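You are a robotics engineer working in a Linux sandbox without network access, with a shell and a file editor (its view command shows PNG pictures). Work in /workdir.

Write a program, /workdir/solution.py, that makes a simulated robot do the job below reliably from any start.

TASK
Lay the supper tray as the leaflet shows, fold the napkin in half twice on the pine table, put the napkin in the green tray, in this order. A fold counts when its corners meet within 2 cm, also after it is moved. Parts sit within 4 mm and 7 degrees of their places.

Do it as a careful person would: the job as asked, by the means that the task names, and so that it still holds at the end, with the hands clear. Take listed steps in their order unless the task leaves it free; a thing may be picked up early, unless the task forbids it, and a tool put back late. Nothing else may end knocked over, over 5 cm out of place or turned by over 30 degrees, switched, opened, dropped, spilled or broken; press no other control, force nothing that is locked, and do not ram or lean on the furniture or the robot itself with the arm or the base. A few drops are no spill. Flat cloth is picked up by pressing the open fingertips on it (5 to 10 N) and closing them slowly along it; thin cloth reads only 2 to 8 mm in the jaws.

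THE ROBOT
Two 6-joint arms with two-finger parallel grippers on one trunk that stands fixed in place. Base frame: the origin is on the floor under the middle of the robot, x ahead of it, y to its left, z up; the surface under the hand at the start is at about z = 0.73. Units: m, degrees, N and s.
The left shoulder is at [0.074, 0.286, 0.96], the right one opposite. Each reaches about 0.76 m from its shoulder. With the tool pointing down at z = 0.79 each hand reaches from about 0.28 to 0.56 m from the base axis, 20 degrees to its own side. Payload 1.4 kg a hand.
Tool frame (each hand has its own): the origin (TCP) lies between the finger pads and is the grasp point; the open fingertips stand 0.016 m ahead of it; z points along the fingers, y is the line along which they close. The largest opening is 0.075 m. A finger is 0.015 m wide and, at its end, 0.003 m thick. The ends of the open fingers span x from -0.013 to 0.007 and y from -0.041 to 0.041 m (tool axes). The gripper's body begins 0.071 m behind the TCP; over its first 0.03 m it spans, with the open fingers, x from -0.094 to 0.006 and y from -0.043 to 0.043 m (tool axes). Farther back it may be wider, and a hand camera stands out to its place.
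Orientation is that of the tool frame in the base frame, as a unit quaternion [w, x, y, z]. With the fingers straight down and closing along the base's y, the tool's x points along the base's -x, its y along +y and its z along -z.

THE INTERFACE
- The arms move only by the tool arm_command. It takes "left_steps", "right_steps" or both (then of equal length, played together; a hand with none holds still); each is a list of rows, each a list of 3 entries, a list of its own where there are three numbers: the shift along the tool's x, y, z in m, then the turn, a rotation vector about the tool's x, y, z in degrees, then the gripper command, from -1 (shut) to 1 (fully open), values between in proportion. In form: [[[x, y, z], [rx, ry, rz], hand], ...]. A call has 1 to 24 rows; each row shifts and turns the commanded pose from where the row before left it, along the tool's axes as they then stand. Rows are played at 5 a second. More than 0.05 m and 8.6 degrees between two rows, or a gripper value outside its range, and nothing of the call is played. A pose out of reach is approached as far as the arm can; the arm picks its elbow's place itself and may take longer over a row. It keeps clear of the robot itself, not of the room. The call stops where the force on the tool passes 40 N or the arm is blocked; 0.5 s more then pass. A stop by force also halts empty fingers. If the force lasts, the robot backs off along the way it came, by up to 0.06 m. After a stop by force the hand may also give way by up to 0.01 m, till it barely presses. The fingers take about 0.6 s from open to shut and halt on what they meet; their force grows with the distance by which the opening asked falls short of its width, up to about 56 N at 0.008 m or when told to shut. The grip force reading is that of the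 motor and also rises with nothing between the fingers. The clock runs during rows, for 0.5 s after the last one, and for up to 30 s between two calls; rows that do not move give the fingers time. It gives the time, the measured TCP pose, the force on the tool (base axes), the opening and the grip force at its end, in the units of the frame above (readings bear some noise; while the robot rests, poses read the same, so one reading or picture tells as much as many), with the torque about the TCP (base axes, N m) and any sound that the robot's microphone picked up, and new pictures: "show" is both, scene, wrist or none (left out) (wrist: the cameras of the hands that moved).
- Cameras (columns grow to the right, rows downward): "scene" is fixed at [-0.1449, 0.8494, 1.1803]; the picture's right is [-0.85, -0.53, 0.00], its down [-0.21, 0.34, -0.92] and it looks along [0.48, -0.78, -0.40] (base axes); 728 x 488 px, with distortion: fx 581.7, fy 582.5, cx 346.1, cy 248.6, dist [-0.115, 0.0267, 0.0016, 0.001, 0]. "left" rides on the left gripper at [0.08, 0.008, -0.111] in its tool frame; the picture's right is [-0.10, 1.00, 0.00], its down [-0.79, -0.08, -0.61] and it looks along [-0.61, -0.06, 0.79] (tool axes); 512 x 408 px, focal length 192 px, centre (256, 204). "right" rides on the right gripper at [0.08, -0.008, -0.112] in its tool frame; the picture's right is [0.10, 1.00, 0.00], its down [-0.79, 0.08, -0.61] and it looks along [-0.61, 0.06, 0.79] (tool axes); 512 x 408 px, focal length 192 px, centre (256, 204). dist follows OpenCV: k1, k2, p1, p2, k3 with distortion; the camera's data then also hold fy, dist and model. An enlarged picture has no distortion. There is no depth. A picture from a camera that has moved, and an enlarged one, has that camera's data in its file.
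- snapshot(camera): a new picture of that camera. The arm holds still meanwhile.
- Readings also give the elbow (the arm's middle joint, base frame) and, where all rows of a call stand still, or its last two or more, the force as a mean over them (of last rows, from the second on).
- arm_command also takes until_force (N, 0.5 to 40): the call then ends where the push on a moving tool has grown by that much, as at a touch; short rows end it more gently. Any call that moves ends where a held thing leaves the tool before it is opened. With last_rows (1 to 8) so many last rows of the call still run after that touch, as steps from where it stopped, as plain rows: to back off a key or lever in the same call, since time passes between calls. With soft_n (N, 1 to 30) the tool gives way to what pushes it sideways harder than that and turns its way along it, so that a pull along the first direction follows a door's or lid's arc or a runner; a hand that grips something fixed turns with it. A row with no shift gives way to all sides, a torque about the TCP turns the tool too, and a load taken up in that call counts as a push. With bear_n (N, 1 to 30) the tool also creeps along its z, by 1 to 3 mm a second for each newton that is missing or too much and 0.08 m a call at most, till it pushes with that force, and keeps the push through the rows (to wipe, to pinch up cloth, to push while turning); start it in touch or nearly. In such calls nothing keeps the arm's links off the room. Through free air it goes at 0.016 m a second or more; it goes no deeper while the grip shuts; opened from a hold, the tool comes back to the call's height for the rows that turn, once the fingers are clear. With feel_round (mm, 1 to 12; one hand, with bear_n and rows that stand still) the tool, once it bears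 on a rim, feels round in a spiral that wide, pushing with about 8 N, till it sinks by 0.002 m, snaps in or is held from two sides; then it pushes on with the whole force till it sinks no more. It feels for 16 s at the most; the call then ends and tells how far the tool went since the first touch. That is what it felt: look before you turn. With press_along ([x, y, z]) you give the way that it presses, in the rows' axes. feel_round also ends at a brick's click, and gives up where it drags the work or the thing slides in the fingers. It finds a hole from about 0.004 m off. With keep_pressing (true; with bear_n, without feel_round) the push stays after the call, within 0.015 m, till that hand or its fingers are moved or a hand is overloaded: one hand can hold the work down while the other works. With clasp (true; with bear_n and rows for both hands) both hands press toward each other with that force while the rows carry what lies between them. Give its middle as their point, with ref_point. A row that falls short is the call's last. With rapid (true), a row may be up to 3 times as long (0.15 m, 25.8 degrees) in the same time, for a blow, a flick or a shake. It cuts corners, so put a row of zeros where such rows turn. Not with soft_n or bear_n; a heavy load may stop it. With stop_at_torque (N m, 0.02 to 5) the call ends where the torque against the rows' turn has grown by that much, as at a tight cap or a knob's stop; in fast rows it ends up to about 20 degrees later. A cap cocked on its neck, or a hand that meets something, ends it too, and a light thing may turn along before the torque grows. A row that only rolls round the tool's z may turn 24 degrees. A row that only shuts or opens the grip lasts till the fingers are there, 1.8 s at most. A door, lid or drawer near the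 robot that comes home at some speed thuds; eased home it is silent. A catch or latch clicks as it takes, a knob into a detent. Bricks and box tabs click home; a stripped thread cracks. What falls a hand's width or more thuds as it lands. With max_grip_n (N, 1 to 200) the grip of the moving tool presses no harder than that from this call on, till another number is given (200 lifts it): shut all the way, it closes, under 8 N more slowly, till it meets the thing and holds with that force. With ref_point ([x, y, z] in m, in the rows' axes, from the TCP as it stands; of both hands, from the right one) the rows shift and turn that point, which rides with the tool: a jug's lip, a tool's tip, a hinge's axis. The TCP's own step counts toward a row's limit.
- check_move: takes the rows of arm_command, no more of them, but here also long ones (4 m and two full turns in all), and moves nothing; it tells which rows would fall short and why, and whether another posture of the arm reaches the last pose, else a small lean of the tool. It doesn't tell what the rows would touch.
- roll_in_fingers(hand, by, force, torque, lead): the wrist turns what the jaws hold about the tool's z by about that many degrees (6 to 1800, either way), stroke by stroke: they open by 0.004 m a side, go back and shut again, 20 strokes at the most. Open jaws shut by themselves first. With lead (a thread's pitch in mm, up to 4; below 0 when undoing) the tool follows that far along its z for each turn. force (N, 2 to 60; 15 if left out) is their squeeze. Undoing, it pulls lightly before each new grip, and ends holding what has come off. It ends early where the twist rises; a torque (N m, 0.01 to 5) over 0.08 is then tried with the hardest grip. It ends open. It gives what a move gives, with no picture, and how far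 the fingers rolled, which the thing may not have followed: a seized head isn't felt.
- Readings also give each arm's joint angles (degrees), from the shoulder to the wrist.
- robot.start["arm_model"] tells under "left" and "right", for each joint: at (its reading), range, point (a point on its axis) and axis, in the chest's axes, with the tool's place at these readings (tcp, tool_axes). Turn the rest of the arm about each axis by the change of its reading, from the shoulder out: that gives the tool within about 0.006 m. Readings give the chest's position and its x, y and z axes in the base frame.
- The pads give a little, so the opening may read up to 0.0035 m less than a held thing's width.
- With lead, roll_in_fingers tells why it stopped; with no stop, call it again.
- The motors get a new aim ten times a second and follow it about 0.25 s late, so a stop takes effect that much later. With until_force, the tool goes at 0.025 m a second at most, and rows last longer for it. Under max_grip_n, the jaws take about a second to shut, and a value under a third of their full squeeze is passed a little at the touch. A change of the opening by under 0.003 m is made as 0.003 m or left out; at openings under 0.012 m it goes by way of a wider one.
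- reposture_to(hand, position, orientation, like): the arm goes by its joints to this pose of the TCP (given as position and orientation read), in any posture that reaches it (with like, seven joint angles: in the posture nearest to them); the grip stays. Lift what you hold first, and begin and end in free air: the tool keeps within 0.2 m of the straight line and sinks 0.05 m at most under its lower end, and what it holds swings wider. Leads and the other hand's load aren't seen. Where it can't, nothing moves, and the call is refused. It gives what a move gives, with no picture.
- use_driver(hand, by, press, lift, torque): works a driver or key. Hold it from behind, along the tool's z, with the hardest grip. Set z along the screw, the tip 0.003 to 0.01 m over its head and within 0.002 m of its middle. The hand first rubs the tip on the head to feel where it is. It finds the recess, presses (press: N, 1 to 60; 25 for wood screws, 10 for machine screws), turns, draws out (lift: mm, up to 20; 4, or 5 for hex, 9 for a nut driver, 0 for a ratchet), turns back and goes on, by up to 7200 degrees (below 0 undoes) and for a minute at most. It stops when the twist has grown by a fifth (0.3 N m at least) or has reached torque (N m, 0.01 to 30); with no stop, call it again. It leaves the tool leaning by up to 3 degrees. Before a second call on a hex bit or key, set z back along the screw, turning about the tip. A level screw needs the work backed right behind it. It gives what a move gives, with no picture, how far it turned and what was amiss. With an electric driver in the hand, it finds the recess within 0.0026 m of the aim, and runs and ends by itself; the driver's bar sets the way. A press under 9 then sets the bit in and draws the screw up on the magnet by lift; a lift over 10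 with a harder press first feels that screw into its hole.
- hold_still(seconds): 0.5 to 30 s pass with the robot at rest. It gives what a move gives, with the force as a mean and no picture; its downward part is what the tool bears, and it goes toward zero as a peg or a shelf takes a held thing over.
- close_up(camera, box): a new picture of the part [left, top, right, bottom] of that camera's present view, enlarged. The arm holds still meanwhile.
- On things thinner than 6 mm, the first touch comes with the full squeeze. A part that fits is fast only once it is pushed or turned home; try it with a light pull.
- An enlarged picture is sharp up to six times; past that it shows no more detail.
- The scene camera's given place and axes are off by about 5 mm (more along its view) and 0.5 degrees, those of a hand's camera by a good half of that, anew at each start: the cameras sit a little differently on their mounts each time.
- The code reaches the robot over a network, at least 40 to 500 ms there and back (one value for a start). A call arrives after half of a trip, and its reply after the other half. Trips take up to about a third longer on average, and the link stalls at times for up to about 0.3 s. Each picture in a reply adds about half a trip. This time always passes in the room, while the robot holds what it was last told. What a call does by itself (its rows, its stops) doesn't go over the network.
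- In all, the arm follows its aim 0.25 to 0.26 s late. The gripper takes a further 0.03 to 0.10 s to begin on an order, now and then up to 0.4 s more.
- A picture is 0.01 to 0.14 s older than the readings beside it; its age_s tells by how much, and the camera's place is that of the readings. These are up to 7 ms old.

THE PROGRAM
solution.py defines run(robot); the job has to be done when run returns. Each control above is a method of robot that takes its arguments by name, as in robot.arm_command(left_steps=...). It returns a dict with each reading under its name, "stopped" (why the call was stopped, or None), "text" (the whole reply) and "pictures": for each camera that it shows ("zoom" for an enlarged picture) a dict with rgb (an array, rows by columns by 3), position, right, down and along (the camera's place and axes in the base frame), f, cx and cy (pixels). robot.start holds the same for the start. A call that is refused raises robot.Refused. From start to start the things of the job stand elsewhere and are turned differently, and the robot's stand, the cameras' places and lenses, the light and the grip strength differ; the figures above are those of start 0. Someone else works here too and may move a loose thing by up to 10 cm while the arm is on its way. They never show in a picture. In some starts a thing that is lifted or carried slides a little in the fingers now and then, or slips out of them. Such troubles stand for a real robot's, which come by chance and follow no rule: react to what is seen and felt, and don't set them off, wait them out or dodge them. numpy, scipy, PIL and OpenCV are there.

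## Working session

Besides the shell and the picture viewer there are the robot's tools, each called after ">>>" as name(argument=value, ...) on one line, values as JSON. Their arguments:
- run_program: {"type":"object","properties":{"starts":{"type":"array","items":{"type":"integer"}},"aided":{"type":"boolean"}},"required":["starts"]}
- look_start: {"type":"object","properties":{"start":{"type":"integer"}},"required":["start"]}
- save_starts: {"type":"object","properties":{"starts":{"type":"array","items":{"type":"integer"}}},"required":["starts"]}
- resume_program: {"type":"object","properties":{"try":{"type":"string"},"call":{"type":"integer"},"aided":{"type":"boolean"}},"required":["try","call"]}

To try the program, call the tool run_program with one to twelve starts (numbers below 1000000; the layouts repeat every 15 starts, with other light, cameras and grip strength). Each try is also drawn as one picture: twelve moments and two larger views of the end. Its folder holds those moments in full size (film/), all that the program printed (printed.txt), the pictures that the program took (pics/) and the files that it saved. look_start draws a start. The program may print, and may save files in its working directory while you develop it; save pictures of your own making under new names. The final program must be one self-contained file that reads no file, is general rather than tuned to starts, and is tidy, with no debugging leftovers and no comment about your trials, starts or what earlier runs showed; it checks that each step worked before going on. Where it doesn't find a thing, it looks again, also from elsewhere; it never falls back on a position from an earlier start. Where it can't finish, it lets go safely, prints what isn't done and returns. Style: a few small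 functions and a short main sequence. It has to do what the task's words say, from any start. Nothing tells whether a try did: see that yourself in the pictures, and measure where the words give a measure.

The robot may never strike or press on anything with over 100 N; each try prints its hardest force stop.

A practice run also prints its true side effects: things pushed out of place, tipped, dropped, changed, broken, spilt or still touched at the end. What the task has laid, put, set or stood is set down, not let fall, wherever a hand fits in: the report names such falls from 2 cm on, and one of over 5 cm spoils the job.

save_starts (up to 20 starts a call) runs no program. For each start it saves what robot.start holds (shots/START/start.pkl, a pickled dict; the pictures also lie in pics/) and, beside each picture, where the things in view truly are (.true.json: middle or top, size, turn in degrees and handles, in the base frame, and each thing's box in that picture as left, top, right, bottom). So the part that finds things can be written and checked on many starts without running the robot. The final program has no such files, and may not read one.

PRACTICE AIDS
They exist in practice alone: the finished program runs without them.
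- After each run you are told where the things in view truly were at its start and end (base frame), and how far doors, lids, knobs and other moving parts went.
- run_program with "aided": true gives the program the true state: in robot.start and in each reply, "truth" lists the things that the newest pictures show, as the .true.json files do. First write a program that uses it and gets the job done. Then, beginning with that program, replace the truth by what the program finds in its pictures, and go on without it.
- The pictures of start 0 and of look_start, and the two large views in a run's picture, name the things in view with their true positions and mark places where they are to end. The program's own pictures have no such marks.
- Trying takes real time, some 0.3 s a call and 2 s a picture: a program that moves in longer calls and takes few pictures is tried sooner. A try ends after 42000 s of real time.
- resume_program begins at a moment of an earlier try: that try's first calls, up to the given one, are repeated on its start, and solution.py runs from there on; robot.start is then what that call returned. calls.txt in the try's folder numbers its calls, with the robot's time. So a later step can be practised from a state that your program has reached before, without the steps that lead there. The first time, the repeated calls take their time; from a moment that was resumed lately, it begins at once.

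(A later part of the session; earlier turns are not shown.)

```bash
cd /workdir && cat src/j_folding.py src/k_main.py dev/head.py
```

```text
# ---------------------------------------------------------------- folding the napkin

def extent(values):
    if len(values) < 10:
        raise Failed("the napkin's edge is not in sight")
    return np.quantile(values, (0.002, 0.998))


def side_of(view, frame):
    """Of the napkin's side at this frame's origin: where it begins and ends along x, and where it lies along y."""
    x, y = cloth_points(from_above(view), frame).T
    outward = y * view.arm.side
    near, far = extent(x[(outward < -0.02) & (outward > -0.06)])
    TRACE("side", view.arm.hand, round(near * 1e3), round(far * 1e3))  # DEV
    return near, far, view.arm.side * extent(outward[np.abs(x) < 0.03])[1]


def pinch_fold_line(arms, frame):
    """Pinch up a ridge across the napkin's middle, one hand at each side; the hands' axes."""
    wide, narrow, force, inset = 0.053, 0.022, 9, 0.016
    sides = {arm: frame @ pose((0, arm.side * NAPKIN / 2, 0)) for arm in arms}
    spots = {arm: apply(side, (0, -arm.side * inset, CLOTH)) for arm, side in sides.items()}
    axes = {arm: reaching(arm, [spot, spot + HOVER * UP],
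                          [frame[:3, :3] @ pointing(-arm.side * yaw, tilt)
                           for yaw in (90, 82, 74) for tilt in range(5, 36, 5)], wide) for arm, spot in spots.items()}
    targets = {}
    for arm, view in hover({arm: tips_at(spots[arm], axes[arm]) for arm in arms}, wide).items():
        near, far, edge = side_of(view, sides[arm])
        if abs(far - near - NAPKIN) > 0.016 or abs(edge) > 0.025:
            spread_napkin(arms, True)
            raise Failed("the napkin does not lie flat under the hands")
        sides[arm] = sides[arm] @ pose(((near + far) / 2 + 0.0015, edge, 0))
        targets[arm] = tips_at(apply(sides[arm], (0, -arm.side * inset, CLOTH)), axes[arm])
    press(targets, force)
    for arm in arms:
        feel_height(arm, CLOTH)
    rub(targets, narrow)
    TRACE("napkin", "gathered")  # DEV
    ease_off(targets, 0.004, 0.008)
    reply = shut(arms, 0.006, show="wrist")
    TRACE("napkin", "pinched")  # DEV
    halves = [side_of(look(arm, reply), pose(tip(arm) + arm.side * inset * frame[:3, 1], frame[:3, :3]))[:2]
              for arm in arms]
    if np.abs(np.sum(halves, axis=1) + 0.005).max() > 0.013:
        grip(arms, narrow)
        press(targets, force)
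        rub(targets, 0.064)
        ease_off(targets, 0.01, 0.03, HOVER)
        spread_napkin(arms, True)
        raise Failed("the ridge is not in the napkin's middle")
    check_held(arms)
    return {arm: frame[:3, :3].T @ axes[arm] for arm in arms}


def rub(targets, opening):
    """Slowly close or open the fingers while they press at these poses."""
    stroke({arm: [(target, width, arm.load) for width in np.linspace(arm.asked, opening, 7)[1:]]
            for arm, target in targets.items()})


def fold_across(arms):
    """The first fold: lift the napkin by its middle line and lay it down with both halves trailing."""
    estimate = arms[0].estimate
    frame = spread_napkin(arms)
    gaps = {"green tray": 0.05, "tray": 0.022, "stand": 0.025, "leaflet": 0.005}
    wish = flat_pose(estimate.get("tray")[0] + 0.22, -0.125)
    place = free_place(estimate, (0.1, NAPKIN / 2), gaps, wish, (0.002, 0.01))[0]
    TRACE("NOTE strip", np.round(place[:2, 3] - [estimate.get("tray")[0], 0], 3), round(yaw_of(place[:3, 0])))  # DEV
    axes = pinch_fold_line(arms, frame)
    half = np.linalg.norm(tip(arms[0]) - tip(arms[1])) / 2 + 0.001
    hem = apply(place, np.linspace((0.1, -half, 0.005), (0.1, half, 0.005), 9))
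    run = np.clip(box_gaps(estimate, hem + 0.05 * UP, ["leaflet"]).min() - 0.045, 0, 0.04)

    def station(arm, base, x, height, lean):
        point = apply(base, (x, arm.side * half, height))
        leans = sorted(range(0, 61, 5), key=lambda other: abs(other - lean))
        return tips_at(point, reaching(arm, [point], [base[:3, :3] @ leaned(axes[arm], AHEAD, a) for a in leans], 0))

    move({arm: [shifted(arm.tool(), 0.04 * UP), station(arm, frame, 0, 0.175, 10),
                station(arm, place, 0.1 + run, 0.17, 40)] for arm in arms}, step=0.02)
    check_held(arms)
    way = [(0.09 + run, 0.15, 40), (0.0, 0.10, 40), (-0.062, 0.03, 25), (-0.09, 0.012, 25)]
    move({arm: [station(arm, place, *stop) for stop in way] for arm in arms}, step=0.02)
    check_held(arms)
    move({arm: [shifted(arm.tool(), (-0.002, 0, 0.004))] for arm in arms}, opening=0.016)
    move({arm: [shifted(arm.tool(), by) for by in ((-0.006, 0, 0.025), (0, 0, 0.075))] for arm in arms}, step=0.015)
    expect_napkin(arms, place[:3, 3])


def scoop_end(arm, end):
    """Gather both layers at this frame's origin: one finger holds them down, the other sweeps in from the table."""
    wide, narrow, force, depth = 0.052, 0.022, 6, 0.044
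    axes = reaching(arm, [apply(end, (0, -0.02, height)) for height in (0, HOVER)],
                    [end[:3, :3] @ pointing(yaw, tilt) for yaw in (0, 8, 16) for tilt in (20, 25, 30, 35)], wide)

    def sweep(opening):
        rolled = leaned(axes, -end[:3, 1], np.degrees(2 * CLOTH / (opening + 0.005)))
        return finger_at(apply(end, (0, -depth, 2 * CLOTH)), rolled, -end[:3, 1], opening)

    x, y = cloth_points(from_above(hover({arm: sweep(wide)}, wide)[arm]), end).T
    end = end @ pose((0, extent(y[np.abs(x) < 0.02])[1], 0))
    TRACE("NOTE end", round(extent(y[np.abs(x) < 0.02])[1] * 1e3))  # DEV
    press({arm: sweep(wide)}, force)
    feel_height(arm, CLOTH)
    TRACE("tips", arm)  # DEV
    stroke({arm: [(sweep(opening), opening, force) for opening in np.linspace(wide, narrow, 8)[1:]]})
    ease_off({arm: advanced(arm.tool(), 0.3 * difference(arm.tool(), sweep(narrow)))}, 0.004, 0.008)
    TRACE("tips", arm)  # DEV
    shut([arm], 0.008)
    TRACE("tips", arm)  # DEV
    TRACE("napkin", "scooped")  # DEV
    if not 0.0014 < arm.opening < 0.004:
        raise Failed("the fingers do not hold the two layers neatly")
    return axes


def find_folded(arms, shares, within):
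    """The frame of the napkin, which should be folded to these shares of its depth and width."""
    corners, model = find_napkin(arms)[0], SQUARE * (*shares, 0) * NAPKIN / 2
    frame = frame_of(corners, model)
    if np.linalg.norm(corners - apply(frame, model), axis=1).max() > within:
        raise Failed("the napkin's corners do not meet")
    return frame


def fold_along(arms):
    """The second fold: roll the strip's left end over to its right end, low above the cloth, and stroke it out."""
    left, right = arms
    strip = find_folded(arms, (0.48, 1), 0.02)
    TRACE("napkin", "FOLD1")  # DEV
    move({left: [lookout(0.3, 0.2, 1.02, -10, 15)]})
    axes = scoop_end(right, strip @ pose((0, NAPKIN / 2, 0)))
    end = strip @ pose((0.007, -NAPKIN / 2, 0))
    last = reaching(right, [apply(end, (0, y, 0.01)) for y in (-0.01, 0.04)],
                    [end[:3, :3] @ pointing(0, tilt) for tilt in (20, 25, 30, 15)], 0.016)

    def station(y, height):
        share = np.interp(y, (0.12, 0.25), (1, 0))
        return tips_at(apply(end, (0, y, height)), turn(share * turn_of(last @ axes.T)) @ axes)

    way = [(0.277, 0.032), (0.242, 0.045), (0.12, 0.045), (0.08, 0.045)]
    reply = move({right: [station(*stop) for stop in way]}, step=0.012, show="wrist")
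    check_held([right])
    x, y = cloth_points(from_above(look(right, reply)), end).T
    TRACE("NOTE right end", np.round(extent(y[np.abs(x) < 0.03]) * 1e3))  # DEV
    end = end @ pose((0, np.clip(extent(y[np.abs(x) < 0.03])[0], -0.03, 0.03) - 0.0105, 0))
    move({right: [station(0.056, 0.045), station(0.044, 0.018)]}, step=0.012)
    TRACE("napkin", "down")  # DEV
    move({right: [station(0.042, 0.013)]}, step=0.006, opening=0.016)
    move({right: [station(-0.012, 0.011), station(-0.012, 0.05), station(0.03, 0.10)]}, step=0.012)
    TRACE("scene", apply(end, (0, 0.08, 0)), 0.14)  # DEV
    expect_napkin(arms, apply(end, (0, NAPKIN / 4, 0)))


def hold_down(arm, point):
    """Press the fingertips on the folded napkin, so that its layers can't shift; the pose they press at."""
    choices = [leaned(pointing(0, tilt), LEFT, lean) for lean in (25, 15) for tilt in (15, 5, 25, 35)]
    target = {arm: tips_at(point, reaching(arm, [point, point + HOVER * UP], choices, 0.014))}
    hover(target, 0.014)
    press(target, 6)
    return target


def take_by_fold(arm, edge):
    """Slide one finger under the fold at this frame's origin and shut the other on it; the hand's tilt."""
    wide, depth, outward = 0.04, 0.019, edge[:3, 1]
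    axes = reaching(arm, [apply(edge, (0, y, z)) for y, z in ((-0.03, 0.02), (0, 0.02), (0, 0.02 + HOVER))],
                    [edge[:3, :3] @ leaned(pointing(0, tilt), -LEFT, lean)
                     for lean in (58, 52, 45) for tilt in range(5, 41, 5)], wide)

    def below(y, opening=wide):
        return finger_at(apply(edge, (0, y, 0.002)), axes, outward, opening)

    view = hover({arm: below(0.012)}, wide)[arm]
    x, y = cloth_points(from_above(view, TABLE + 0.008), edge).T
    fold = extent(y[np.abs(x) < 0.012])[1]
    TRACE("NOTE edge", round(fold * 1e3))  # DEV
    if abs(fold) > 0.025:
        raise Failed("the fold is not where it was seen")
    press({arm: below(fold + 0.01)}, 2.5)
    edge = shifted(edge, (arm.tool() - below(0))[2, 3] * UP)
    stroke({arm: [(below(fold + y), wide, 0.3) for y in np.linspace(0.01, -depth - 0.003, 6)]})
    TRACE("drift", "under", {arm: below(fold - depth)})  # DEV
    TRACE("tips", arm)  # DEV
    stroke({arm: [(shifted(below(fold - depth, opening), 0.35 * (wide - opening) * UP), opening, 0)
                  for opening in np.linspace(wide, 0, 7)[1:]]})
    TRACE("drift", "shut", {arm: below(fold - depth, 0)})  # DEV
    TRACE("tips", arm)  # DEV
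    TRACE("HELD", round(arm.opening * 1e3, 1))  # DEV
    TRACE("napkin", "held")  # DEV
    check_held([arm])
    return np.degrees(np.arcsin(edge[:3, 0] @ axes[:, 2]))


def draw_into_tray(arm, tilt):
    """Draw the napkin over the green tray's rim, its open end trailing, and lay it down inside."""
    green = arm.estimate.where("green tray")

    def station(y, height, lean):
        for ahead, back, raised in itertools.product((0, 0.01, 0.025), range(0, 41, 8), (0, 12, 24)):
            axes = green[:3, :3] @ leaned(pointing(0, tilt - back), -LEFT, lean - raised)
            target = tips_at(apply(green, (ahead, y, height)), axes)
            if ease_of(arm, target, 0.016) > 0.6 and allowed(arm, [shifted(target, -0.005 * AHEAD)], arm.asked):
                TRACE("station", ahead, back, raised)  # DEV
                return target
        raise Failed("the green tray is out of reach")

    move({arm: [shifted(arm.tool(), (0, 0.02, 0.03))]}, step=0.012)
    for stop in [(-0.17, 0.075, 42), (-0.07, 0.065, 42), (0, 0.055, 42), (0.066, 0.04, 30), (0.07, 0.025, 25)]:
        move({arm: [station(*stop)]}, step=0.016)
        check_held([arm])
    TRACE("scene", tip(arm) - (0, 0.06, 0.02), 0.17)  # DEV
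    TRACE("napkin", "carried")  # DEV
    grip([arm], 0.016, 2)
    for stop in [(0.1, 0.07, 25), (0.08, 0.13, 12)]:
        move({arm: [station(*stop)]}, step=0.02)


def put_away(arms):
    """Take the folded napkin by its last fold while the other hand holds it down, and put it in the green tray."""
    left, right = arms
    frame = find_folded(arms, (0.48, 0.51), 0.027)
    TRACE("napkin", "FOLD2")  # DEV
    pressing = hold_down(right, apply(frame, (0, -0.05, 4 * CLOTH)))
    TRACE("napkin", "pinned")  # DEV
    tilt = take_by_fold(left, frame @ pose((0, NAPKIN / 4, 0)))
    ease_off(pressing, 0.01, 0.03, HOVER)
    move({right: [shifted(right.tool(), 0.08 * UP), lookout(0.33, -0.33, 0.95, 20, 5)]})
    draw_into_tray(left, tilt)
    inside = np.abs(cloth_points(overview(arms), left.estimate.where("green tray"))).max(axis=1) < GREEN_HALF + 0.01
    TRACE("NOTE inside", round(inside.mean(), 3), len(inside))  # DEV
    TRACE("scene", left.estimate.get("green tray")[:3], 0.14)  # DEV
    TRACE("napkin", "TRAY")  # DEV
    if inside.mean() < 0.95:
        raise Failed("the napkin is not inside the green tray")


# ---------------------------------------------------------------- the job

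def leave_cloth(arms):
    """Open the fingers and raise the hands that are near the table."""
    low = [arm for arm in arms if tip(arm)[2] < CLEAR]
    for arm in low:
        arm.aim, arm.load = arm.reading, 0.0
    if low:
        play({arm: [(shifted(arm.aim, height * UP), max(arm.asked, 0.02)) for height in (0.003, 0.006, 0.02, 0.04, 0.06)]
              for arm in low})


def attempt(step, arms):
    """Do a step with the napkin, and try again if it fails."""
    for tries_left in (3, 2, 1, 0):
        try:
            return step(arms)
        except Failed as trouble:
            leave_cloth(arms)
            if not tries_left:
                raise
            print(f"Trying again: {trouble}")


def lay_tray(arms):
    left, right = arms
    move({left: [lookout(0.33, 0.4, 0.93, 0)]})
    search(right, list(VESSELS))
    for name in VESSELS:
        lay(right, name, seen=True)
    travel(right, shifted(right.tool(), HOVER * UP), WIDE)
    expect_napkin(arms, sum(left.estimate.get(name)[:3] for name in TRAYS) / 2 + 0.12 * AHEAD)
    attempt(spread_napkin, arms)    # it may cover a chopstick
    move({left: [shifted(left.tool(), 0.05 * LEFT), lookout(0.33, 0.4, 0.93, 0)]})
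    for name in STICKS:
        lay(right, name)
    square_sticks(right)
    for name in misplaced(right):
        lay(right, name)
    TRACE("final", right)  # DEV


def run(robot):
    estimate = Estimate()
    arms = [Arm(robot, hand, estimate) for hand in HANDS]
    TRACE("arms", arms)  # DEV
    undone = ["laying the tray", "the first fold", "the second fold", "putting the napkin in the green tray"]
    try:
        survey(arms)
        lay_tray(arms)
        for step in (fold_across, fold_along, put_away):
            undone.pop(0)
            attempt(step, arms)
    except (Failed, robot.Refused) as trouble:
        print(f"Not done: {', '.join(undone)} ({trouble})")
        for arm in arms:
            let_go(arm)


# ================================================================ dev harness
import sys, pickle, time, traceback, base64, zlib
np.set_printoptions(linewidth=200, suppress=True, precision=4)
A = np.array
class Rec:
    def __init__(s, robot):
        s.r = robot; s.start = robot.start; s.Refused = robot.Refused; s.log = [('start', {}, robot.start, None)]; s.last = dict(robot.start); s.arms = []; s.T = {}; s.note(robot.start); s.extra = {}
    def note(s, r):
        st = [t for t in r.get('truth') or [] if t['name'] == 'long chopstick']
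        if st: s.T['sticks'] = st
        for t in r.get('truth') or []: s.T[t['name']] = t
    def state(s):
        if not s.arms: return None
        e = s.arms[0].estimate
        return pickle.dumps((e.__dict__, [{k: v for k, v in a.__dict__.items() if k not in ('robot', 'estimate', 'chain')} for a in s.arms], s.extra))
    def __getattr__(s, n):
        def f(**k):
            st = s.state()
            r = getattr(s.r, n)(**k); s.last.update(r); s.note(r)
            q = dict(r); q['pictures'] = {c: {**p, 'rgb': cv2.imencode('.png', p['rgb'])[1].ravel()} for c, p in (r.get('pictures') or {}).items()}
            s.log.append((n, k, q, st))
            o = {a: b for a, b in k.items() if not a.endswith('_steps') and b != 'none'}
            if 't' in r and n != 'snapshot':
                print('#%d t=%.1f' % (len(s.log) - 1, r['t']), o or '', r.get('stopped') or '', *['%s%d %s F%s o=%.1f g=%.0f' % (h[0], len(k[h + '_steps']), np.round(r[h + '_position'], 3), r[h + '_force'], r[h + '_opening'] * 1e3, r[h + '_grip_force']) for h in HANDS if h + '_steps' in k])
            elif n == 'check_move': 'fall short' in r['text'] and print('#%d' % (len(s.log) - 1), r['text'][:110])
            else: print('#%d' % (len(s.log) - 1), n, o)
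            return r
        return f
REC = [None]
def TRACE(kind, *a):
    if kind == 'fit':
        view, name, mean, points, pixels, found, matched, res = a
        d = difference(view.arm.tool(), view.arm.tool(mean=mean)); e = view.arm.estimate
        print('   fit', view.arm.hand[0], name, len(found), int(found.sum()), int(matched), round(float(np.median(abs(res))), 2), 'arm', np.round(d[:3] * 1e3, 1), np.round(np.degrees(d[3:]), 1), 'at', np.round(e.get(name, mean)[:3], 4), np.round(np.degrees(e.get(name, mean)[3:]), 1))
    elif kind == 'final':
        for n in PLACES: print('FINAL', end=''); TRACE('error', a[0], n)
        print()
    elif kind == 'arms': REC[0].arms = a[0]
    elif kind == 'picture': a[0].robot.snapshot(camera=a[0].hand); TRACE('error', *a)
    elif kind == 'error':
        arm, n = a; e = arm.estimate; T = REC[0].T
        if 'supper tray' not in T: return
        tr = T['supper tray']; W = np.linalg.inv(flat_pose(*tr['centre'][:2], TABLE, tr['yaw'] + 90)); L = np.linalg.inv(e.where('tray')) @ e.where(n)
        h = VESSELS[n].height / 2 if n in VESSELS else 0; c = apply(L, [0, 0, h])
        t = T[n] if n in VESSELS else min(T['sticks'], key=lambda t: np.linalg.norm(apply(W, t['centre']) - c))
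        print('   ERR', n, 'est-true', np.round((c - apply(W, t['centre'])) * 1e3, 1), 'true-place', np.round((apply(W, t['centre']) - PLACES[n] - UP * h) * 1e3, 1), 'tilt', round(lean_of(L), 1), t.get('tilt'), 'yaw', round(yaw_of(L[:3, 0]), 1), t.get('yaw'))
    elif kind == 'drift': print('   drift', a[0], *['%s%s' % ((d[:3] * 1e3).round(1), np.degrees(d[3:]).round(1)) for d in (difference(g, m.tool()) for m, g in a[1].items())])
    elif kind == 'tips': a[0].robot.close_up(camera=a[0].hand, box=[126, 70, 386, 278])
    elif kind == 'napkin':
        t = REC[0].T.get('napkin')
        if t: print('  napkin', a[0], t['own_corners'], t['top_z'], t['lies_open'])
    elif kind == 'corners':
        t = REC[0].T.get('napkin'); print('   corners', (a[0][:, :2] * 1e3).round().astype(int).tolist(), *[(np.array(x) * 1).tolist() for x in a[1:]])
        if t: print('  napkin seen', t['own_corners'], t['top_z'], t['lies_open'])
    elif kind == 'scene': scene_zoom(*a)
    elif kind == 'truth':
        for n in a:
            t = REC[0].T.get(n)
            for t in (t if isinstance(t, list) else [t] if t else []): print('   TRUTH', n, {k: v for k, v in t.items() if k not in ('name', 'box', 'size', 'corners')})
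    else: print('  ', kind, *a)
def scene_zoom(p, w):
    r = REC[0]; c = r.start['pictures']['scene']; d = A(p) - c['position']
    x, y = d @ c['right'] / (d @ c['along']), d @ c['down'] / (d @ c['along']); s = 1 + c['dist'][0] * (x * x + y * y)
    u = A([c['f'] * x * s + c['cx'], c['f'] * y * s + c['cy']]); h = w * c['f'] / np.linalg.norm(d); H, W = c['rgb'].shape[:2]
    try: r.close_up(camera='scene', box=[int(max(0, u[0] - h)), int(max(0, u[1] - h * .67)), int(min(W, u[0] + h)), int(min(H, u[1] + h * .67))])
    except r.Refused as e: print(e)
def resume(rec):
    now = rec.start; k = min(BLOBS, key=lambda k: np.linalg.norm(np.r_[now['left_position'], now['right_position']] - BLOBS[k][0]))
    start, state, T = pickle.loads(zlib.decompress(base64.b64decode(BLOBS[k][1]))); rec.start = start; rec.T = {**T, **rec.T}; rec.log[0] = ('start', {}, {**start, 'truth': list(T.values())}, None)
    e, arms_state, rec.extra = pickle.loads(state); est = Estimate(); arms = [Arm(rec, h, est) for h in HANDS]; est.__dict__.update(e)
    for a, d in zip(arms, arms_state): a.__dict__.update(d); a.aim = a.reading; a.load = 0; a.asked = a.opening * (a.opening > .009)
    rec.arms = arms
    return arms, k
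_run = globals().get('run')
def run(robot):
    sys.stdout = open('out.txt', 'w', buffering=1)
    rec = REC[0] = Rec(robot); t0 = time.time(); c0 = time.process_time()
    try: (globals().get('main') or _run)(rec)
    except Exception: traceback.print_exc(file=sys.stdout)
    finally: pickle.dump(rec.log, open('log.pkl', 'wb')); print('wall', time.time() - t0, 'cpu', time.process_time() - c0)
```

```bash
cd /workdir && cat src/b_models.py src/c_seeing.py
```

```text
# ---------------------------------------------------------------- what things look like

class Edge(namedtuple("Edge", "rows outward colour top_only")):
    """The outermost of some rows of points, one under the other; its colour falls off outward.

    With top_only it counts only where the topmost row is outermost.
    """

    def seen_from(self, camera):
        rays = self.rows - camera[:3, 3]
        outermost = np.arctan2(np.sum(rays * self.outward, axis=2), -rays[..., 2]).argmax(axis=0)
        points = self.rows[outermost, np.arange(len(outermost))]
        return points, np.cross(UP, self.outward), ~(self.top_only & (outermost > 0))


class Silhouette(namedtuple("Silhouette", "body cover colour")):
    """The outline of a convex body, where another one does not cover it."""

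    def seen_from(self, camera):
        def flat(points):
            local = apply(np.linalg.inv(camera), points)
            return np.float32(1000 * local[:, :2] / local[:, 2:])

        corners = self.body[cv2.convexHull(flat(self.body), clockwise=True, returnPoints=False).ravel()]
        points = np.concatenate([np.linspace(a, b, 1 + int(np.linalg.norm(b - a) / 0.004), endpoint=False)
                                 for a, b in zip(corners, np.roll(corners, -1, axis=0))])
        ways, cover = np.roll(points, -1, axis=0) - points, cv2.convexHull(flat(self.cover))
        shown = [cv2.pointPolygonTest(cover, point.tolist(), True) < -5 for point in flat(points + ways / 2)]
        return points + ways / 2, unit(ways), np.array(shown)


PINE_WARMTH, PINE_TINT, PINE_LIGHT = 0.39, 0.04, 115
CONTRAST = {
    "red": lambda r, g, b: r - 1.6 * g + 0.45 * b,
    "gold": lambda r, g, b: g - 0.6 * b,
    "green": lambda r, g, b: (1.5 * g - r - 0.5 * b) * 160 / (g + 60),
    "celadon": lambda r, g, b: 1.6 * g - r,
    "navy": lambda r, g, b: b - r,
    "white": lambda r, g, b: np.minimum(r, b),
}


def lathed(profile):
    return np.concatenate([circle(radius) + z * UP for radius, z in profile])


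def round_edge(profile, colour, top_only=False, centre=(0, 0), sense=1):
    return Edge(lathed(profile).reshape(len(profile), -1, 3) + (*centre, 0), sense * circle(1.0), colour, top_only)


def straight_edges(corners, heights, colour, trim, top_only=False):
    """The sides of an anticlockwise polygon, without its corners."""
    corners, edges = np.pad(corners, ((0, 0), (0, 1))), []
    for a, b in zip(corners, np.roll(corners, -1, axis=0)):
        along, count = unit(b - a), max(6, int(np.linalg.norm(b - a) / 0.008))
        rows = np.array([np.linspace(a + trim * along, b - trim * along, count) + z * UP for z in heights])
        edges.append(Edge(rows, np.tile(np.cross(along, UP), (count, 1)), colour, top_only))
    return edges


def rectangle(x, y):
    return np.array([(x, y), (-x, y), (-x, -y), (x, -y)])


TRAY_HALF, TRAY_FLOOR, REST_TOP = (0.085, 0.1375), 0.005, 0.0195
GREEN_HALF, GREEN_FLOOR, GREEN_RIM = 0.105, 0.005, 0.030
STICK_HALF, STICK_THICK, STAND_TOP = 0.106, 0.007, 0.0135
NAPKIN, CLOTH = 0.322, 0.0013

# What stands in the hands' way: half its ground plan, its height, and how much it leans back.
Box = namedtuple("Box", "half height slope")
BOXES = {
    "tray": Box(TRAY_HALF, 0.012, 0),
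    "green tray": Box((GREEN_HALF, GREEN_HALF), GREEN_RIM, 0),
    "stand": Box((0.032, 0.095), 0.02, 0),
    "leaflet": Box((0.09, 0.21), 0.27, 0.7),
}

# The rim's radius and height, the same for points down the wall, and the radius of the foot.
Vessel = namedtuple("Vessel", "radius height wall foot colour")
VESSELS = {
    "rice bowl": Vessel(0.0497, 0.0545, [(0.0497, 0.0545), (0.043, 0.023)], 0.0243, "white"),
    "relish dish": Vessel(0.0287, 0.0265, [(0.0265, 0.0265), (0.0287, 0.0255), (0.0273, 0.013)], 0.0182, "green"),
    "tea cup": Vessel(0.0267, 0.0575, [(0.0267, 0.0575), (0.0255, 0.02), (0.0248, 0.014)], 0.0201, "navy"),
}
FOOT, RING = 0.006, 0.0043    # the height of the feet, and how far outside them the tray's gold rings run
STICKS = ("first chopstick", "second chopstick")

# The leaflet's steps, as places in the tray's frame: x away from the diner, y to the diner's left.
PLACES = {
    "rice bowl": (0.0225, 0.078, TRAY_FLOOR),
    "relish dish": (0.030, -0.018, TRAY_FLOOR),
    "tea cup": (0.030, -0.094, TRAY_FLOOR),
    "first chopstick": (-0.0615, 0, REST_TOP + STICK_THICK / 2),
    "second chopstick": (-0.05, 0, REST_TOP + STICK_THICK / 2),
}
# The jaws' opening before a thing is taken, while it is held, and to let it go.
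OPENINGS = {"rice bowl": (0.03, 0.005, 0.02), "relish dish": (WIDE, 0.057, 0.068),
            "tea cup": (WIDE, 0.053, 0.066), **dict.fromkeys(STICKS, (0.018, 0.006, 0.0095))}

STICK_PLAN = rectangle(0.003, STICK_HALF) * [(0.8, 1), (0.8, 1), (1.17, 1), (1.17, 1)]
# A chopstick's outline, and that of its top alone for when its sides are in the shade. The third edge is the thick end.
STICK_OUTLINES = [straight_edges(STICK_PLAN, heights, "white", 0.001) for heights in ((0.003, -0.003), (0.003,))]
BODIES = {**{name: lathed([*v.wall, (v.foot, 0)]) for name, v in VESSELS.items()},
          **dict.fromkeys(STICKS, np.concatenate([side.rows[0] for side in STICK_OUTLINES[0]]))}
EDGES = {
    # The vessels are known by their rims alone, as their glossy walls mirror what they stand on.
    "rice bowl": [round_edge([VESSELS["rice bowl"][:2]], "white")],
    "relish dish": [round_edge([VESSELS["relish dish"][:2]], "celadon")],
    "tea cup": [round_edge([(0.0267, 0.0575), (0.0255, 0.013)], "navy", True),
                round_edge([(0.0235, 0.0575)], "navy", sense=-1)],
    "tray": straight_edges(rectangle(*TRAY_HALF), (0.013, 0.004), "red", 0.016)
    + [round_edge([(v.foot + RING + sense * 0.002, z) for z in (0.010, TRAY_FLOOR)], "gold", True, PLACES[name][:2], sense)
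       for name, v in VESSELS.items() for sense in (1, -1)],
    "green tray": straight_edges(rectangle(GREEN_HALF, GREEN_HALF), (GREEN_RIM, 0), "green", 0.02, True),
}


def held_edges(name):
    """A vessel in the hand shows from the side, so all of its outline is used."""
    vessel = VESSELS[name]
    body, foot = (lathed([*part, (vessel.foot, FOOT)]) for part in (vessel.wall, [(vessel.foot, 0)]))
    return [Silhouette(body, foot, vessel.colour), Silhouette(foot, body, vessel.colour), *EDGES[name][1:]]


# Convex pieces of the gripper in the tool's frame; a finger's y counts from its inner face.
FINGER = [
    [(0.006, 0, TIP), (0.006, 0.003, TIP), (-0.009, 0, TIP), (-0.009, 0.003, TIP),
     (0.006, 0, -0.056), (0.006, 0.022, -0.056), (-0.05, 0, -0.056), (-0.05, 0.022, -0.056)],
    [(-0.009, 0, TIP), (-0.094, 0, -0.05), (-0.094, 0.008, -0.056), (0, 0, -0.056), (0, 0.02, -0.056)],
]
PALM = list(itertools.product((-0.09, 0.006), (-0.05, 0.05), (-0.056, -0.1)))
WRIST = [list(itertools.product((0.0, 0.1), (-0.025, 0.025), (-0.1, -0.135))),
         list(itertools.product((-0.09, 0.0), (-0.045, 0.045), (-0.1, -0.2)))]
FINGER_END = np.array([(0.005, 0.0077, -0.012), (0.006, 0.0027, 0.015), (0.006, 0.0002, TIP),
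                       (-0.008, 0.0002, TIP), (-0.02, 0.0002, 0.004)])


def gripper_pieces(opening):
    return [(np.array(piece) + [0, opening / 2, 0]) * [1, side, 1]
            for piece in FINGER for side in (1, -1)] + [np.array(PALM)]


# ---------------------------------------------------------------- seeing

class Arm:
    """One arm with the estimate of its errors."""

    # Joint offsets, shift of the base, shift of the tool, shift and turn of the camera.
    SIGMA = np.r_[np.radians([0.5, 1, 1, 4, 3, 4]), [0.02] * 3, [0.006] * 3, [0.003] * 3, [0.005] * 3]
    # What those leave unexplained; it changes as the joints move.
    SLACK = np.array([0.0012] * 3 + [0.004] * 3)

    def __init__(self, robot, hand, estimate):
        start = robot.start
        self.robot, self.hand, self.estimate, self.slack = robot, hand, estimate, hand + " slack"
        self.chain = Chain(start["arm_model"][hand], np.array(start["chest position"]))
        self.joints, self.side = self.chain.home, 1 if hand == "left" else -1
        estimate.reset(hand, 0.0, self.SIGMA)
        estimate.reset(self.slack, 0.0, self.SLACK)
        self.read(start)
        self.aim, self.asked, self.load = self.reading, self.opening, 0.0
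        self.mount = np.linalg.inv(self.reading) @ camera_reading(start["pictures"][hand])
        self.gains = colour_gains(start["pictures"][hand]["rgb"])
        self.anchor()

    def anchor(self):
        """Take in that the fingertips lie within some millimetres of their reading."""
        def residuals(mean):
            return (self.tool(mean=mean) - self.reading)[:3, 3] / 0.007
        self.estimate.update(residuals, [self.hand], 9)

    def read(self, reply):
        w, x, y, z = reply[self.hand + "_orientation"]
        self.opening = reply[self.hand + "_opening"]
        self.force = np.array(reply.get(self.hand + "_mean force", reply[self.hand + "_force"]))
        self.follow(pose(reply[self.hand + "_position"], Rotation.from_quat([x, y, z, w]).as_matrix()))

    def follow(self, reading):
        joints = self.chain.inverse(reading, self.joints)[0]
        kept = np.exp(-np.linalg.norm(joints - self.joints))
        self.estimate.fade(self.slack, kept, self.SLACK * np.sqrt(1 - kept ** 2))
        self.reading, self.joints = reading, joints

    def tool(self, joints=None, mean=None):
        errors, slack = self.estimate.get(self.hand, mean), self.estimate.get(self.slack, mean)
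        frame = self.chain.forward((self.joints if joints is None else joints) + errors[:6])[0]
        return pose(apply(frame, errors[9:12]) + errors[6:9] + slack[:3], turn(slack[3:]) @ frame[:3, :3])

    def camera_in_tool(self, mean=None):
        errors = self.estimate.get(self.hand, mean)
        return pose(self.mount[:3, 3] + errors[12:15], turn(errors[15:]) @ self.mount[:3, :3])

    def joints_for(self, target):
        """The joint readings at which the tool truly has this pose, and the distance left over."""
        errors, slack = self.estimate.get(self.hand), self.estimate.get(self.slack)
        rotation = turn(-slack[3:]) @ target[:3, :3]
        position = target[:3, 3] - slack[:3] - errors[6:9] - rotation @ errors[9:12]
        joints, miss = self.chain.inverse(pose(position, rotation), self.chain.home)
        return joints - errors[:6], miss

    def reading_for(self, target):
        joints = self.joints_for(target)[0]
        return self.chain.forward(joints)[0] @ np.linalg.inv(self.tool(joints)) @ target

    def bend(self, joints):
        """The elbow's angle, less a margin where the wrist truly lies farther out than it reads."""
        shift = np.r_[self.estimate.get(self.hand)[6:9], 0, 0, 0]
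        return joints[2] + 0.75 * min(0, np.linalg.pinv(self.chain.forward(joints)[1])[2] @ shift)

    def room(self, target):
        """Degrees left to the nearest joint limit, or to a stretched elbow; below 0 out of reach."""
        joints, miss = self.joints_for(target)
        if miss > 1e-3:
            return -90.0
        low, high = self.chain.limits.T
        return np.degrees(min(*(joints - low), *(high - joints), 2 * (self.bend(joints) - STRETCHED)))

    def drawn_in(self, reading):
        """This reading, or one nearer to the shoulder if it would stretch the elbow."""
        for _ in range(20):
            if self.bend(self.chain.inverse(reading, self.joints)[0]) > STRETCHED - 0.02:
                break
            reading = shifted(reading, 0.004 * unit((self.chain.points[0] - reading[:3, 3]) * (1, 1, 0)))
        return reading


def camera_reading(picture):
    axes = np.c_[picture["right"], picture["down"], picture["along"]]
    return pose(picture["position"], turn(turn_of(axes)))


def hues(rgb):
    """How far each pixel tends to yellow rather than blue, and to red rather than green."""
    r, g, b = np.moveaxis(np.log(rgb + 6), -1, 0)
    return g - b, r - 1.45 * g + 0.45 * b


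def colour_gains(rgb):
    """The gains that take a camera's colour cast and dimness out of a picture of the pine table."""
    rgb, gains = cv2.blur(np.float32(rgb), (3, 3)), np.ones(3)
    for _ in range(3):
        warm, tint = hues(rgb * gains)
        woody = (rgb[..., 0] > 45) & (rgb[..., 0] < 250) & (np.abs(tint - PINE_TINT) < 0.17) & (warm > 0.25)
        if woody.mean() > 0.02:
            excess = np.median(warm[woody]) - PINE_WARMTH
            gains *= np.exp([PINE_TINT - np.median(tint[woody]) - 0.45 * excess, 0, excess])
            gains *= max(1, PINE_LIGHT / np.median(rgb[woody, 1])) / gains[1]
    return np.float32(gains)


class View:
    """A picture from a hand's camera. It is to be used before that hand moves on."""

    def __init__(self, arm, picture):
        arm.follow(camera_reading(picture) @ np.linalg.inv(arm.mount))
        self.arm, self.f, self.centre = arm, picture["f"], np.array([picture["cx"], picture["cy"]]) - 0.5
        self.rgb = cv2.GaussianBlur(picture["rgb"] * arm.gains, (0, 0), 0.7)

    def camera(self, mean=None):
        return self.arm.tool(mean=mean) @ self.arm.camera_in_tool(mean)

    def pixels(self, points, camera=None):
        local = apply(np.linalg.inv(self.camera() if camera is None else camera), points)
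        return self.f * local[..., :2] / np.maximum(local[..., 2:], 1e-3) + self.centre

    def on_plane(self, pixels, z):
        camera = self.camera()
        rays = np.c_[(pixels - self.centre) / self.f, np.ones(len(pixels))] @ camera[:3, :3].T
        return camera[:3, 3] + rays * (z - camera[2, 3]) / np.minimum(rays[:, 2:], -1e-3)

    def open_pixels(self):
        """1 where the hand's own gripper doesn't hide the room."""
        mask = np.ones(self.rgb.shape[:2], np.float32)
        for piece in gripper_pieces(self.arm.opening):
            outline = cv2.convexHull(np.int32(self.pixels(piece, self.arm.camera_in_tool()).round()))
            cv2.fillConvexPoly(mask, outline, 0)
            cv2.polylines(mask, [outline], True, 0, int(self.f / 50))
        return mask

    def colours(self):
        """Masks of the colours that tell the things apart."""
        warm, tint = hues(self.rgb)
        lit = self.rgb.max(axis=2) > 30
        woody = lit & (np.abs(tint) < 0.13) & (warm > 0.25)
        wood = np.median(warm[woody]) if woody.mean() > 0.05 else PINE_WARMTH
        blue = ndimage.binary_opening(lit & (warm < wood - 0.52) & (tint < -0.16))
        return {
            "red": lit & (tint > 0.25),
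            "brown": (tint > 0.14) & (warm > 0.1),
            "green": lit & (tint < -0.16) & (warm > -0.04),
            "blue": blue,
            "cloth": lit & (warm < wood - 0.45) & (self.rgb[..., 2] > 1.18 * self.rgb[..., 0]),
            "navy": (warm < wood - 0.48) & ~ndimage.binary_dilation(blue, iterations=4),
            "wood": woody & (warm > wood - 0.14),
            "white": (np.abs(tint) < 0.1) & (warm > -0.1) & (warm < wood - 0.2) & (self.rgb[..., 1] > 70),
        }


def sample(image, pixels):
    pixels = np.float32(np.clip(pixels, -9999, 9999))
    return cv2.remap(np.float32(image), pixels[..., 0], pixels[..., 1], cv2.INTER_LINEAR)


def find_edge(view, edge, camera, reach, clear):
    """Search across an edge for its step in colour: its points in view, their pixels, normals, success.

    The camera's pose is given in the frame of the thing.
    """
    points, directions, shown = edge.seen_from(camera)
    pixels, rows = view.pixels(points, camera), np.arange(len(points))
    along = unit(view.pixels(points + 1e-4 * directions, camera) - pixels)
    normals = along[:, ::-1] * [-1, 1]
    scale = view.f / np.linalg.norm(points - camera[:3, 3], axis=1)
    offsets = np.outer(np.maximum(reach * scale, 2.5), np.linspace(-1.25, 1.25, 51))
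    lines = pixels[:, None] + offsets[..., None] * normals[:, None]
    profile = np.mean([sample(view.rgb, lines + aside * along[:, None]) for aside in (-1.5, 0, 1.5)], axis=0)
    spacing = np.median(offsets[:, 1] - offsets[:, 0])
    blur = max(1.0, 0.8 / spacing)
    drop = -ndimage.gaussian_filter1d(CONTRAST[edge.colour](*np.moveaxis(profile, -1, 0)), blur, order=1)
    drop *= 2.5 * blur / (profile.mean(axis=(1, 2))[:, None] + 20)
    merit = drop * np.exp(-np.linspace(-1, 1, 51) ** 2)
    peaks = (merit == ndimage.maximum_filter1d(merit, 5)) & (drop > 0.04)
    best = 5 + np.argmax((merit * peaks)[:, 5:-5], axis=1)
    found = peaks[rows, best]
    free = sample(clear, lines) > 0.99
    seen = free[:, 20:31].all(axis=1) & shown
    found &= free[rows, best - 4] & free[rows, best + 4]
    return [a[seen] for a in (points, lines[rows, best], normals / np.hypot(1, 0.0008 * scale)[:, None], found)]


def unhidden(view, name):
    """1 where neither the gripper nor a vessel hides this thing."""
    estimate, clear = view.arm.estimate, view.open_pixels()

    def distance(thing):
        return np.linalg.norm(estimate.get(thing)[:2] - view.camera()[:2, 3])

    for other in VESSELS.keys() & estimate.slots.keys() - {name}:
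        outline = view.pixels(apply(estimate.where(other), BODIES[other]))
        if np.abs(outline).max() < 1e4 and (name not in VESSELS or distance(other) < distance(name) + 0.03):
            cv2.fillConvexPoly(clear, cv2.convexHull(np.int32(outline)), 0)
    return clear


def fit(view, name, reach=0.005, least=0.55, mean=None, edges=None):
    """Lay a thing's edges on the picture; if enough of them match, update its pose and the arm's errors."""
    estimate, clear = view.arm.estimate, unhidden(view, name)
    mean = estimate.mean if mean is None else mean

    def residuals(values):
        expected = view.pixels(apply(estimate.where(name, values), points[found]), view.camera(values))
        return np.sum((expected - pixels[found]) * normals[found], axis=1)

    for width in [*np.geomspace(reach, 0.0015, 2 + int(reach / 0.004)), 0.0015]:
        camera = np.linalg.inv(estimate.where(name, mean)) @ view.camera(mean)
        parts = [find_edge(view, edge, camera, width, clear) for edge in edges or EDGES[name]]
        points, pixels, normals, found = map(np.concatenate, zip(*parts))
        if found.sum() < 12:
            return False
        mean, cov = estimate.solve(residuals, [view.arm.hand, view.arm.slack, name], mean, max(0.8, width / 0.003))
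    matched = np.sum(np.abs(residuals(mean)) < 1.0)
    TRACE("fit", view, name, mean, points, pixels, found, matched, residuals(mean))  # DEV
    if matched < max(12, least * len(found)):
        return False
    estimate.mean, estimate.cov = mean, cov
    return True


def fit_fingers(view):
    """Correct the camera's place on the hand by where the ends of the open fingers show."""
    arm = view.arm
    ends = [(FINGER_END + [0, arm.opening / 2, 0]) * [1, side, 1] for side in (1, -1)]
    slopes = np.gradient(cv2.GaussianBlur(np.log(view.rgb + 10), (0, 0), view.f / 400), axis=(1, 0))
    shifts = np.array(list(itertools.product(np.linspace(-0.07, 0.07, 85) * view.f, repeat=2)))
    seen = []
    for end in ends:
        corners = view.pixels(end, arm.camera_in_tool())
        outline = np.concatenate([np.linspace(a, b, count, endpoint=False)
                                  for a, b, count in zip(corners, corners[1:], (24, 4, 12, 12))])
        along, lines = unit(np.diff(outline, axis=0)), outline[:-1] + shifts[:, None]
        step = sample(slopes[0], lines) * along[:, 1:] - sample(slopes[1], lines) * along[:, :1]
        seen.append(corners[2] + shifts[np.sqrt(np.linalg.norm(step, axis=2)).sum(axis=1).argmax()])

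    def residuals(mean):
        expected = view.pixels([end[2] for end in ends], arm.camera_in_tool(mean))
        return np.ravel(expected - seen) / (0.003 * view.f)

    arm.estimate.update(residuals, [arm.hand], 6)
    TRACE("fingers", np.round(residuals(arm.estimate.mean), 1))  # DEV


# The table seen from above, as a grid of cells.
CELL = 0.002
GRID = np.stack(np.meshgrid(np.arange(0.1, 0.9, CELL), np.arange(-0.7, 0.6, CELL), indexing="ij"), axis=-1)


def from_above(view, z=TABLE):
    """The colour masks laid on the level plane at z; under "seen", where the view reaches."""
    pixels = view.pixels(np.dstack([GRID, np.full(GRID.shape[:2], z)]))
    seen = sample(view.open_pixels(), pixels) > 0.99
    masks = {name: seen & (sample(mask, pixels) > 0.5) for name, mask in view.colours().items()}
    return {"seen": seen, "rgb": sample(view.rgb, pixels), **masks}


def stencil(outlines, yaw, margin):
    """Grid masks of some convex outlines turned by yaw, and of a band round them."""
    size = int((np.linalg.norm(np.concatenate(outlines), axis=1).max() + margin) / CELL) + 2
    inside = np.zeros((2 * size + 1, 2 * size + 1), np.uint8)
    for outline in outlines:
        cells = outline[:, :2] @ flat_pose(0, 0, 0, yaw)[:2, :2].T / CELL + size
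        cv2.fillConvexPoly(inside, np.int32(cells[:, ::-1].round()), 1)
    distance = cv2.distanceTransform(1 - inside, cv2.DIST_L2, 3) * CELL
    return np.float32(inside), np.float32((distance > 0.4 * margin) & (distance < margin))


def best_match(mask, around, seen, outlines, yaws=(0,), margin=0.02):
    """Where the outlines are filled by one mask and surrounded by the other: (score, x, y, yaw)."""
    def share(image, kernel):
        total, visible = (cv2.filter2D(np.float32(a), -1, kernel, borderType=cv2.BORDER_CONSTANT)
                          for a in (image & seen, seen))
        return total / np.maximum(visible, 0.6 * kernel.sum())

    matches = []
    for yaw in yaws:
        inside, band = stencil(outlines, yaw, margin)
        score = share(mask, inside) * share(around, band)
        score = cv2.GaussianBlur(score, (0, 0), 2)
        cell = np.unravel_index(score.argmax(), score.shape)
        matches.append((score[cell], *GRID[cell], yaw))
    return max(matches)
```

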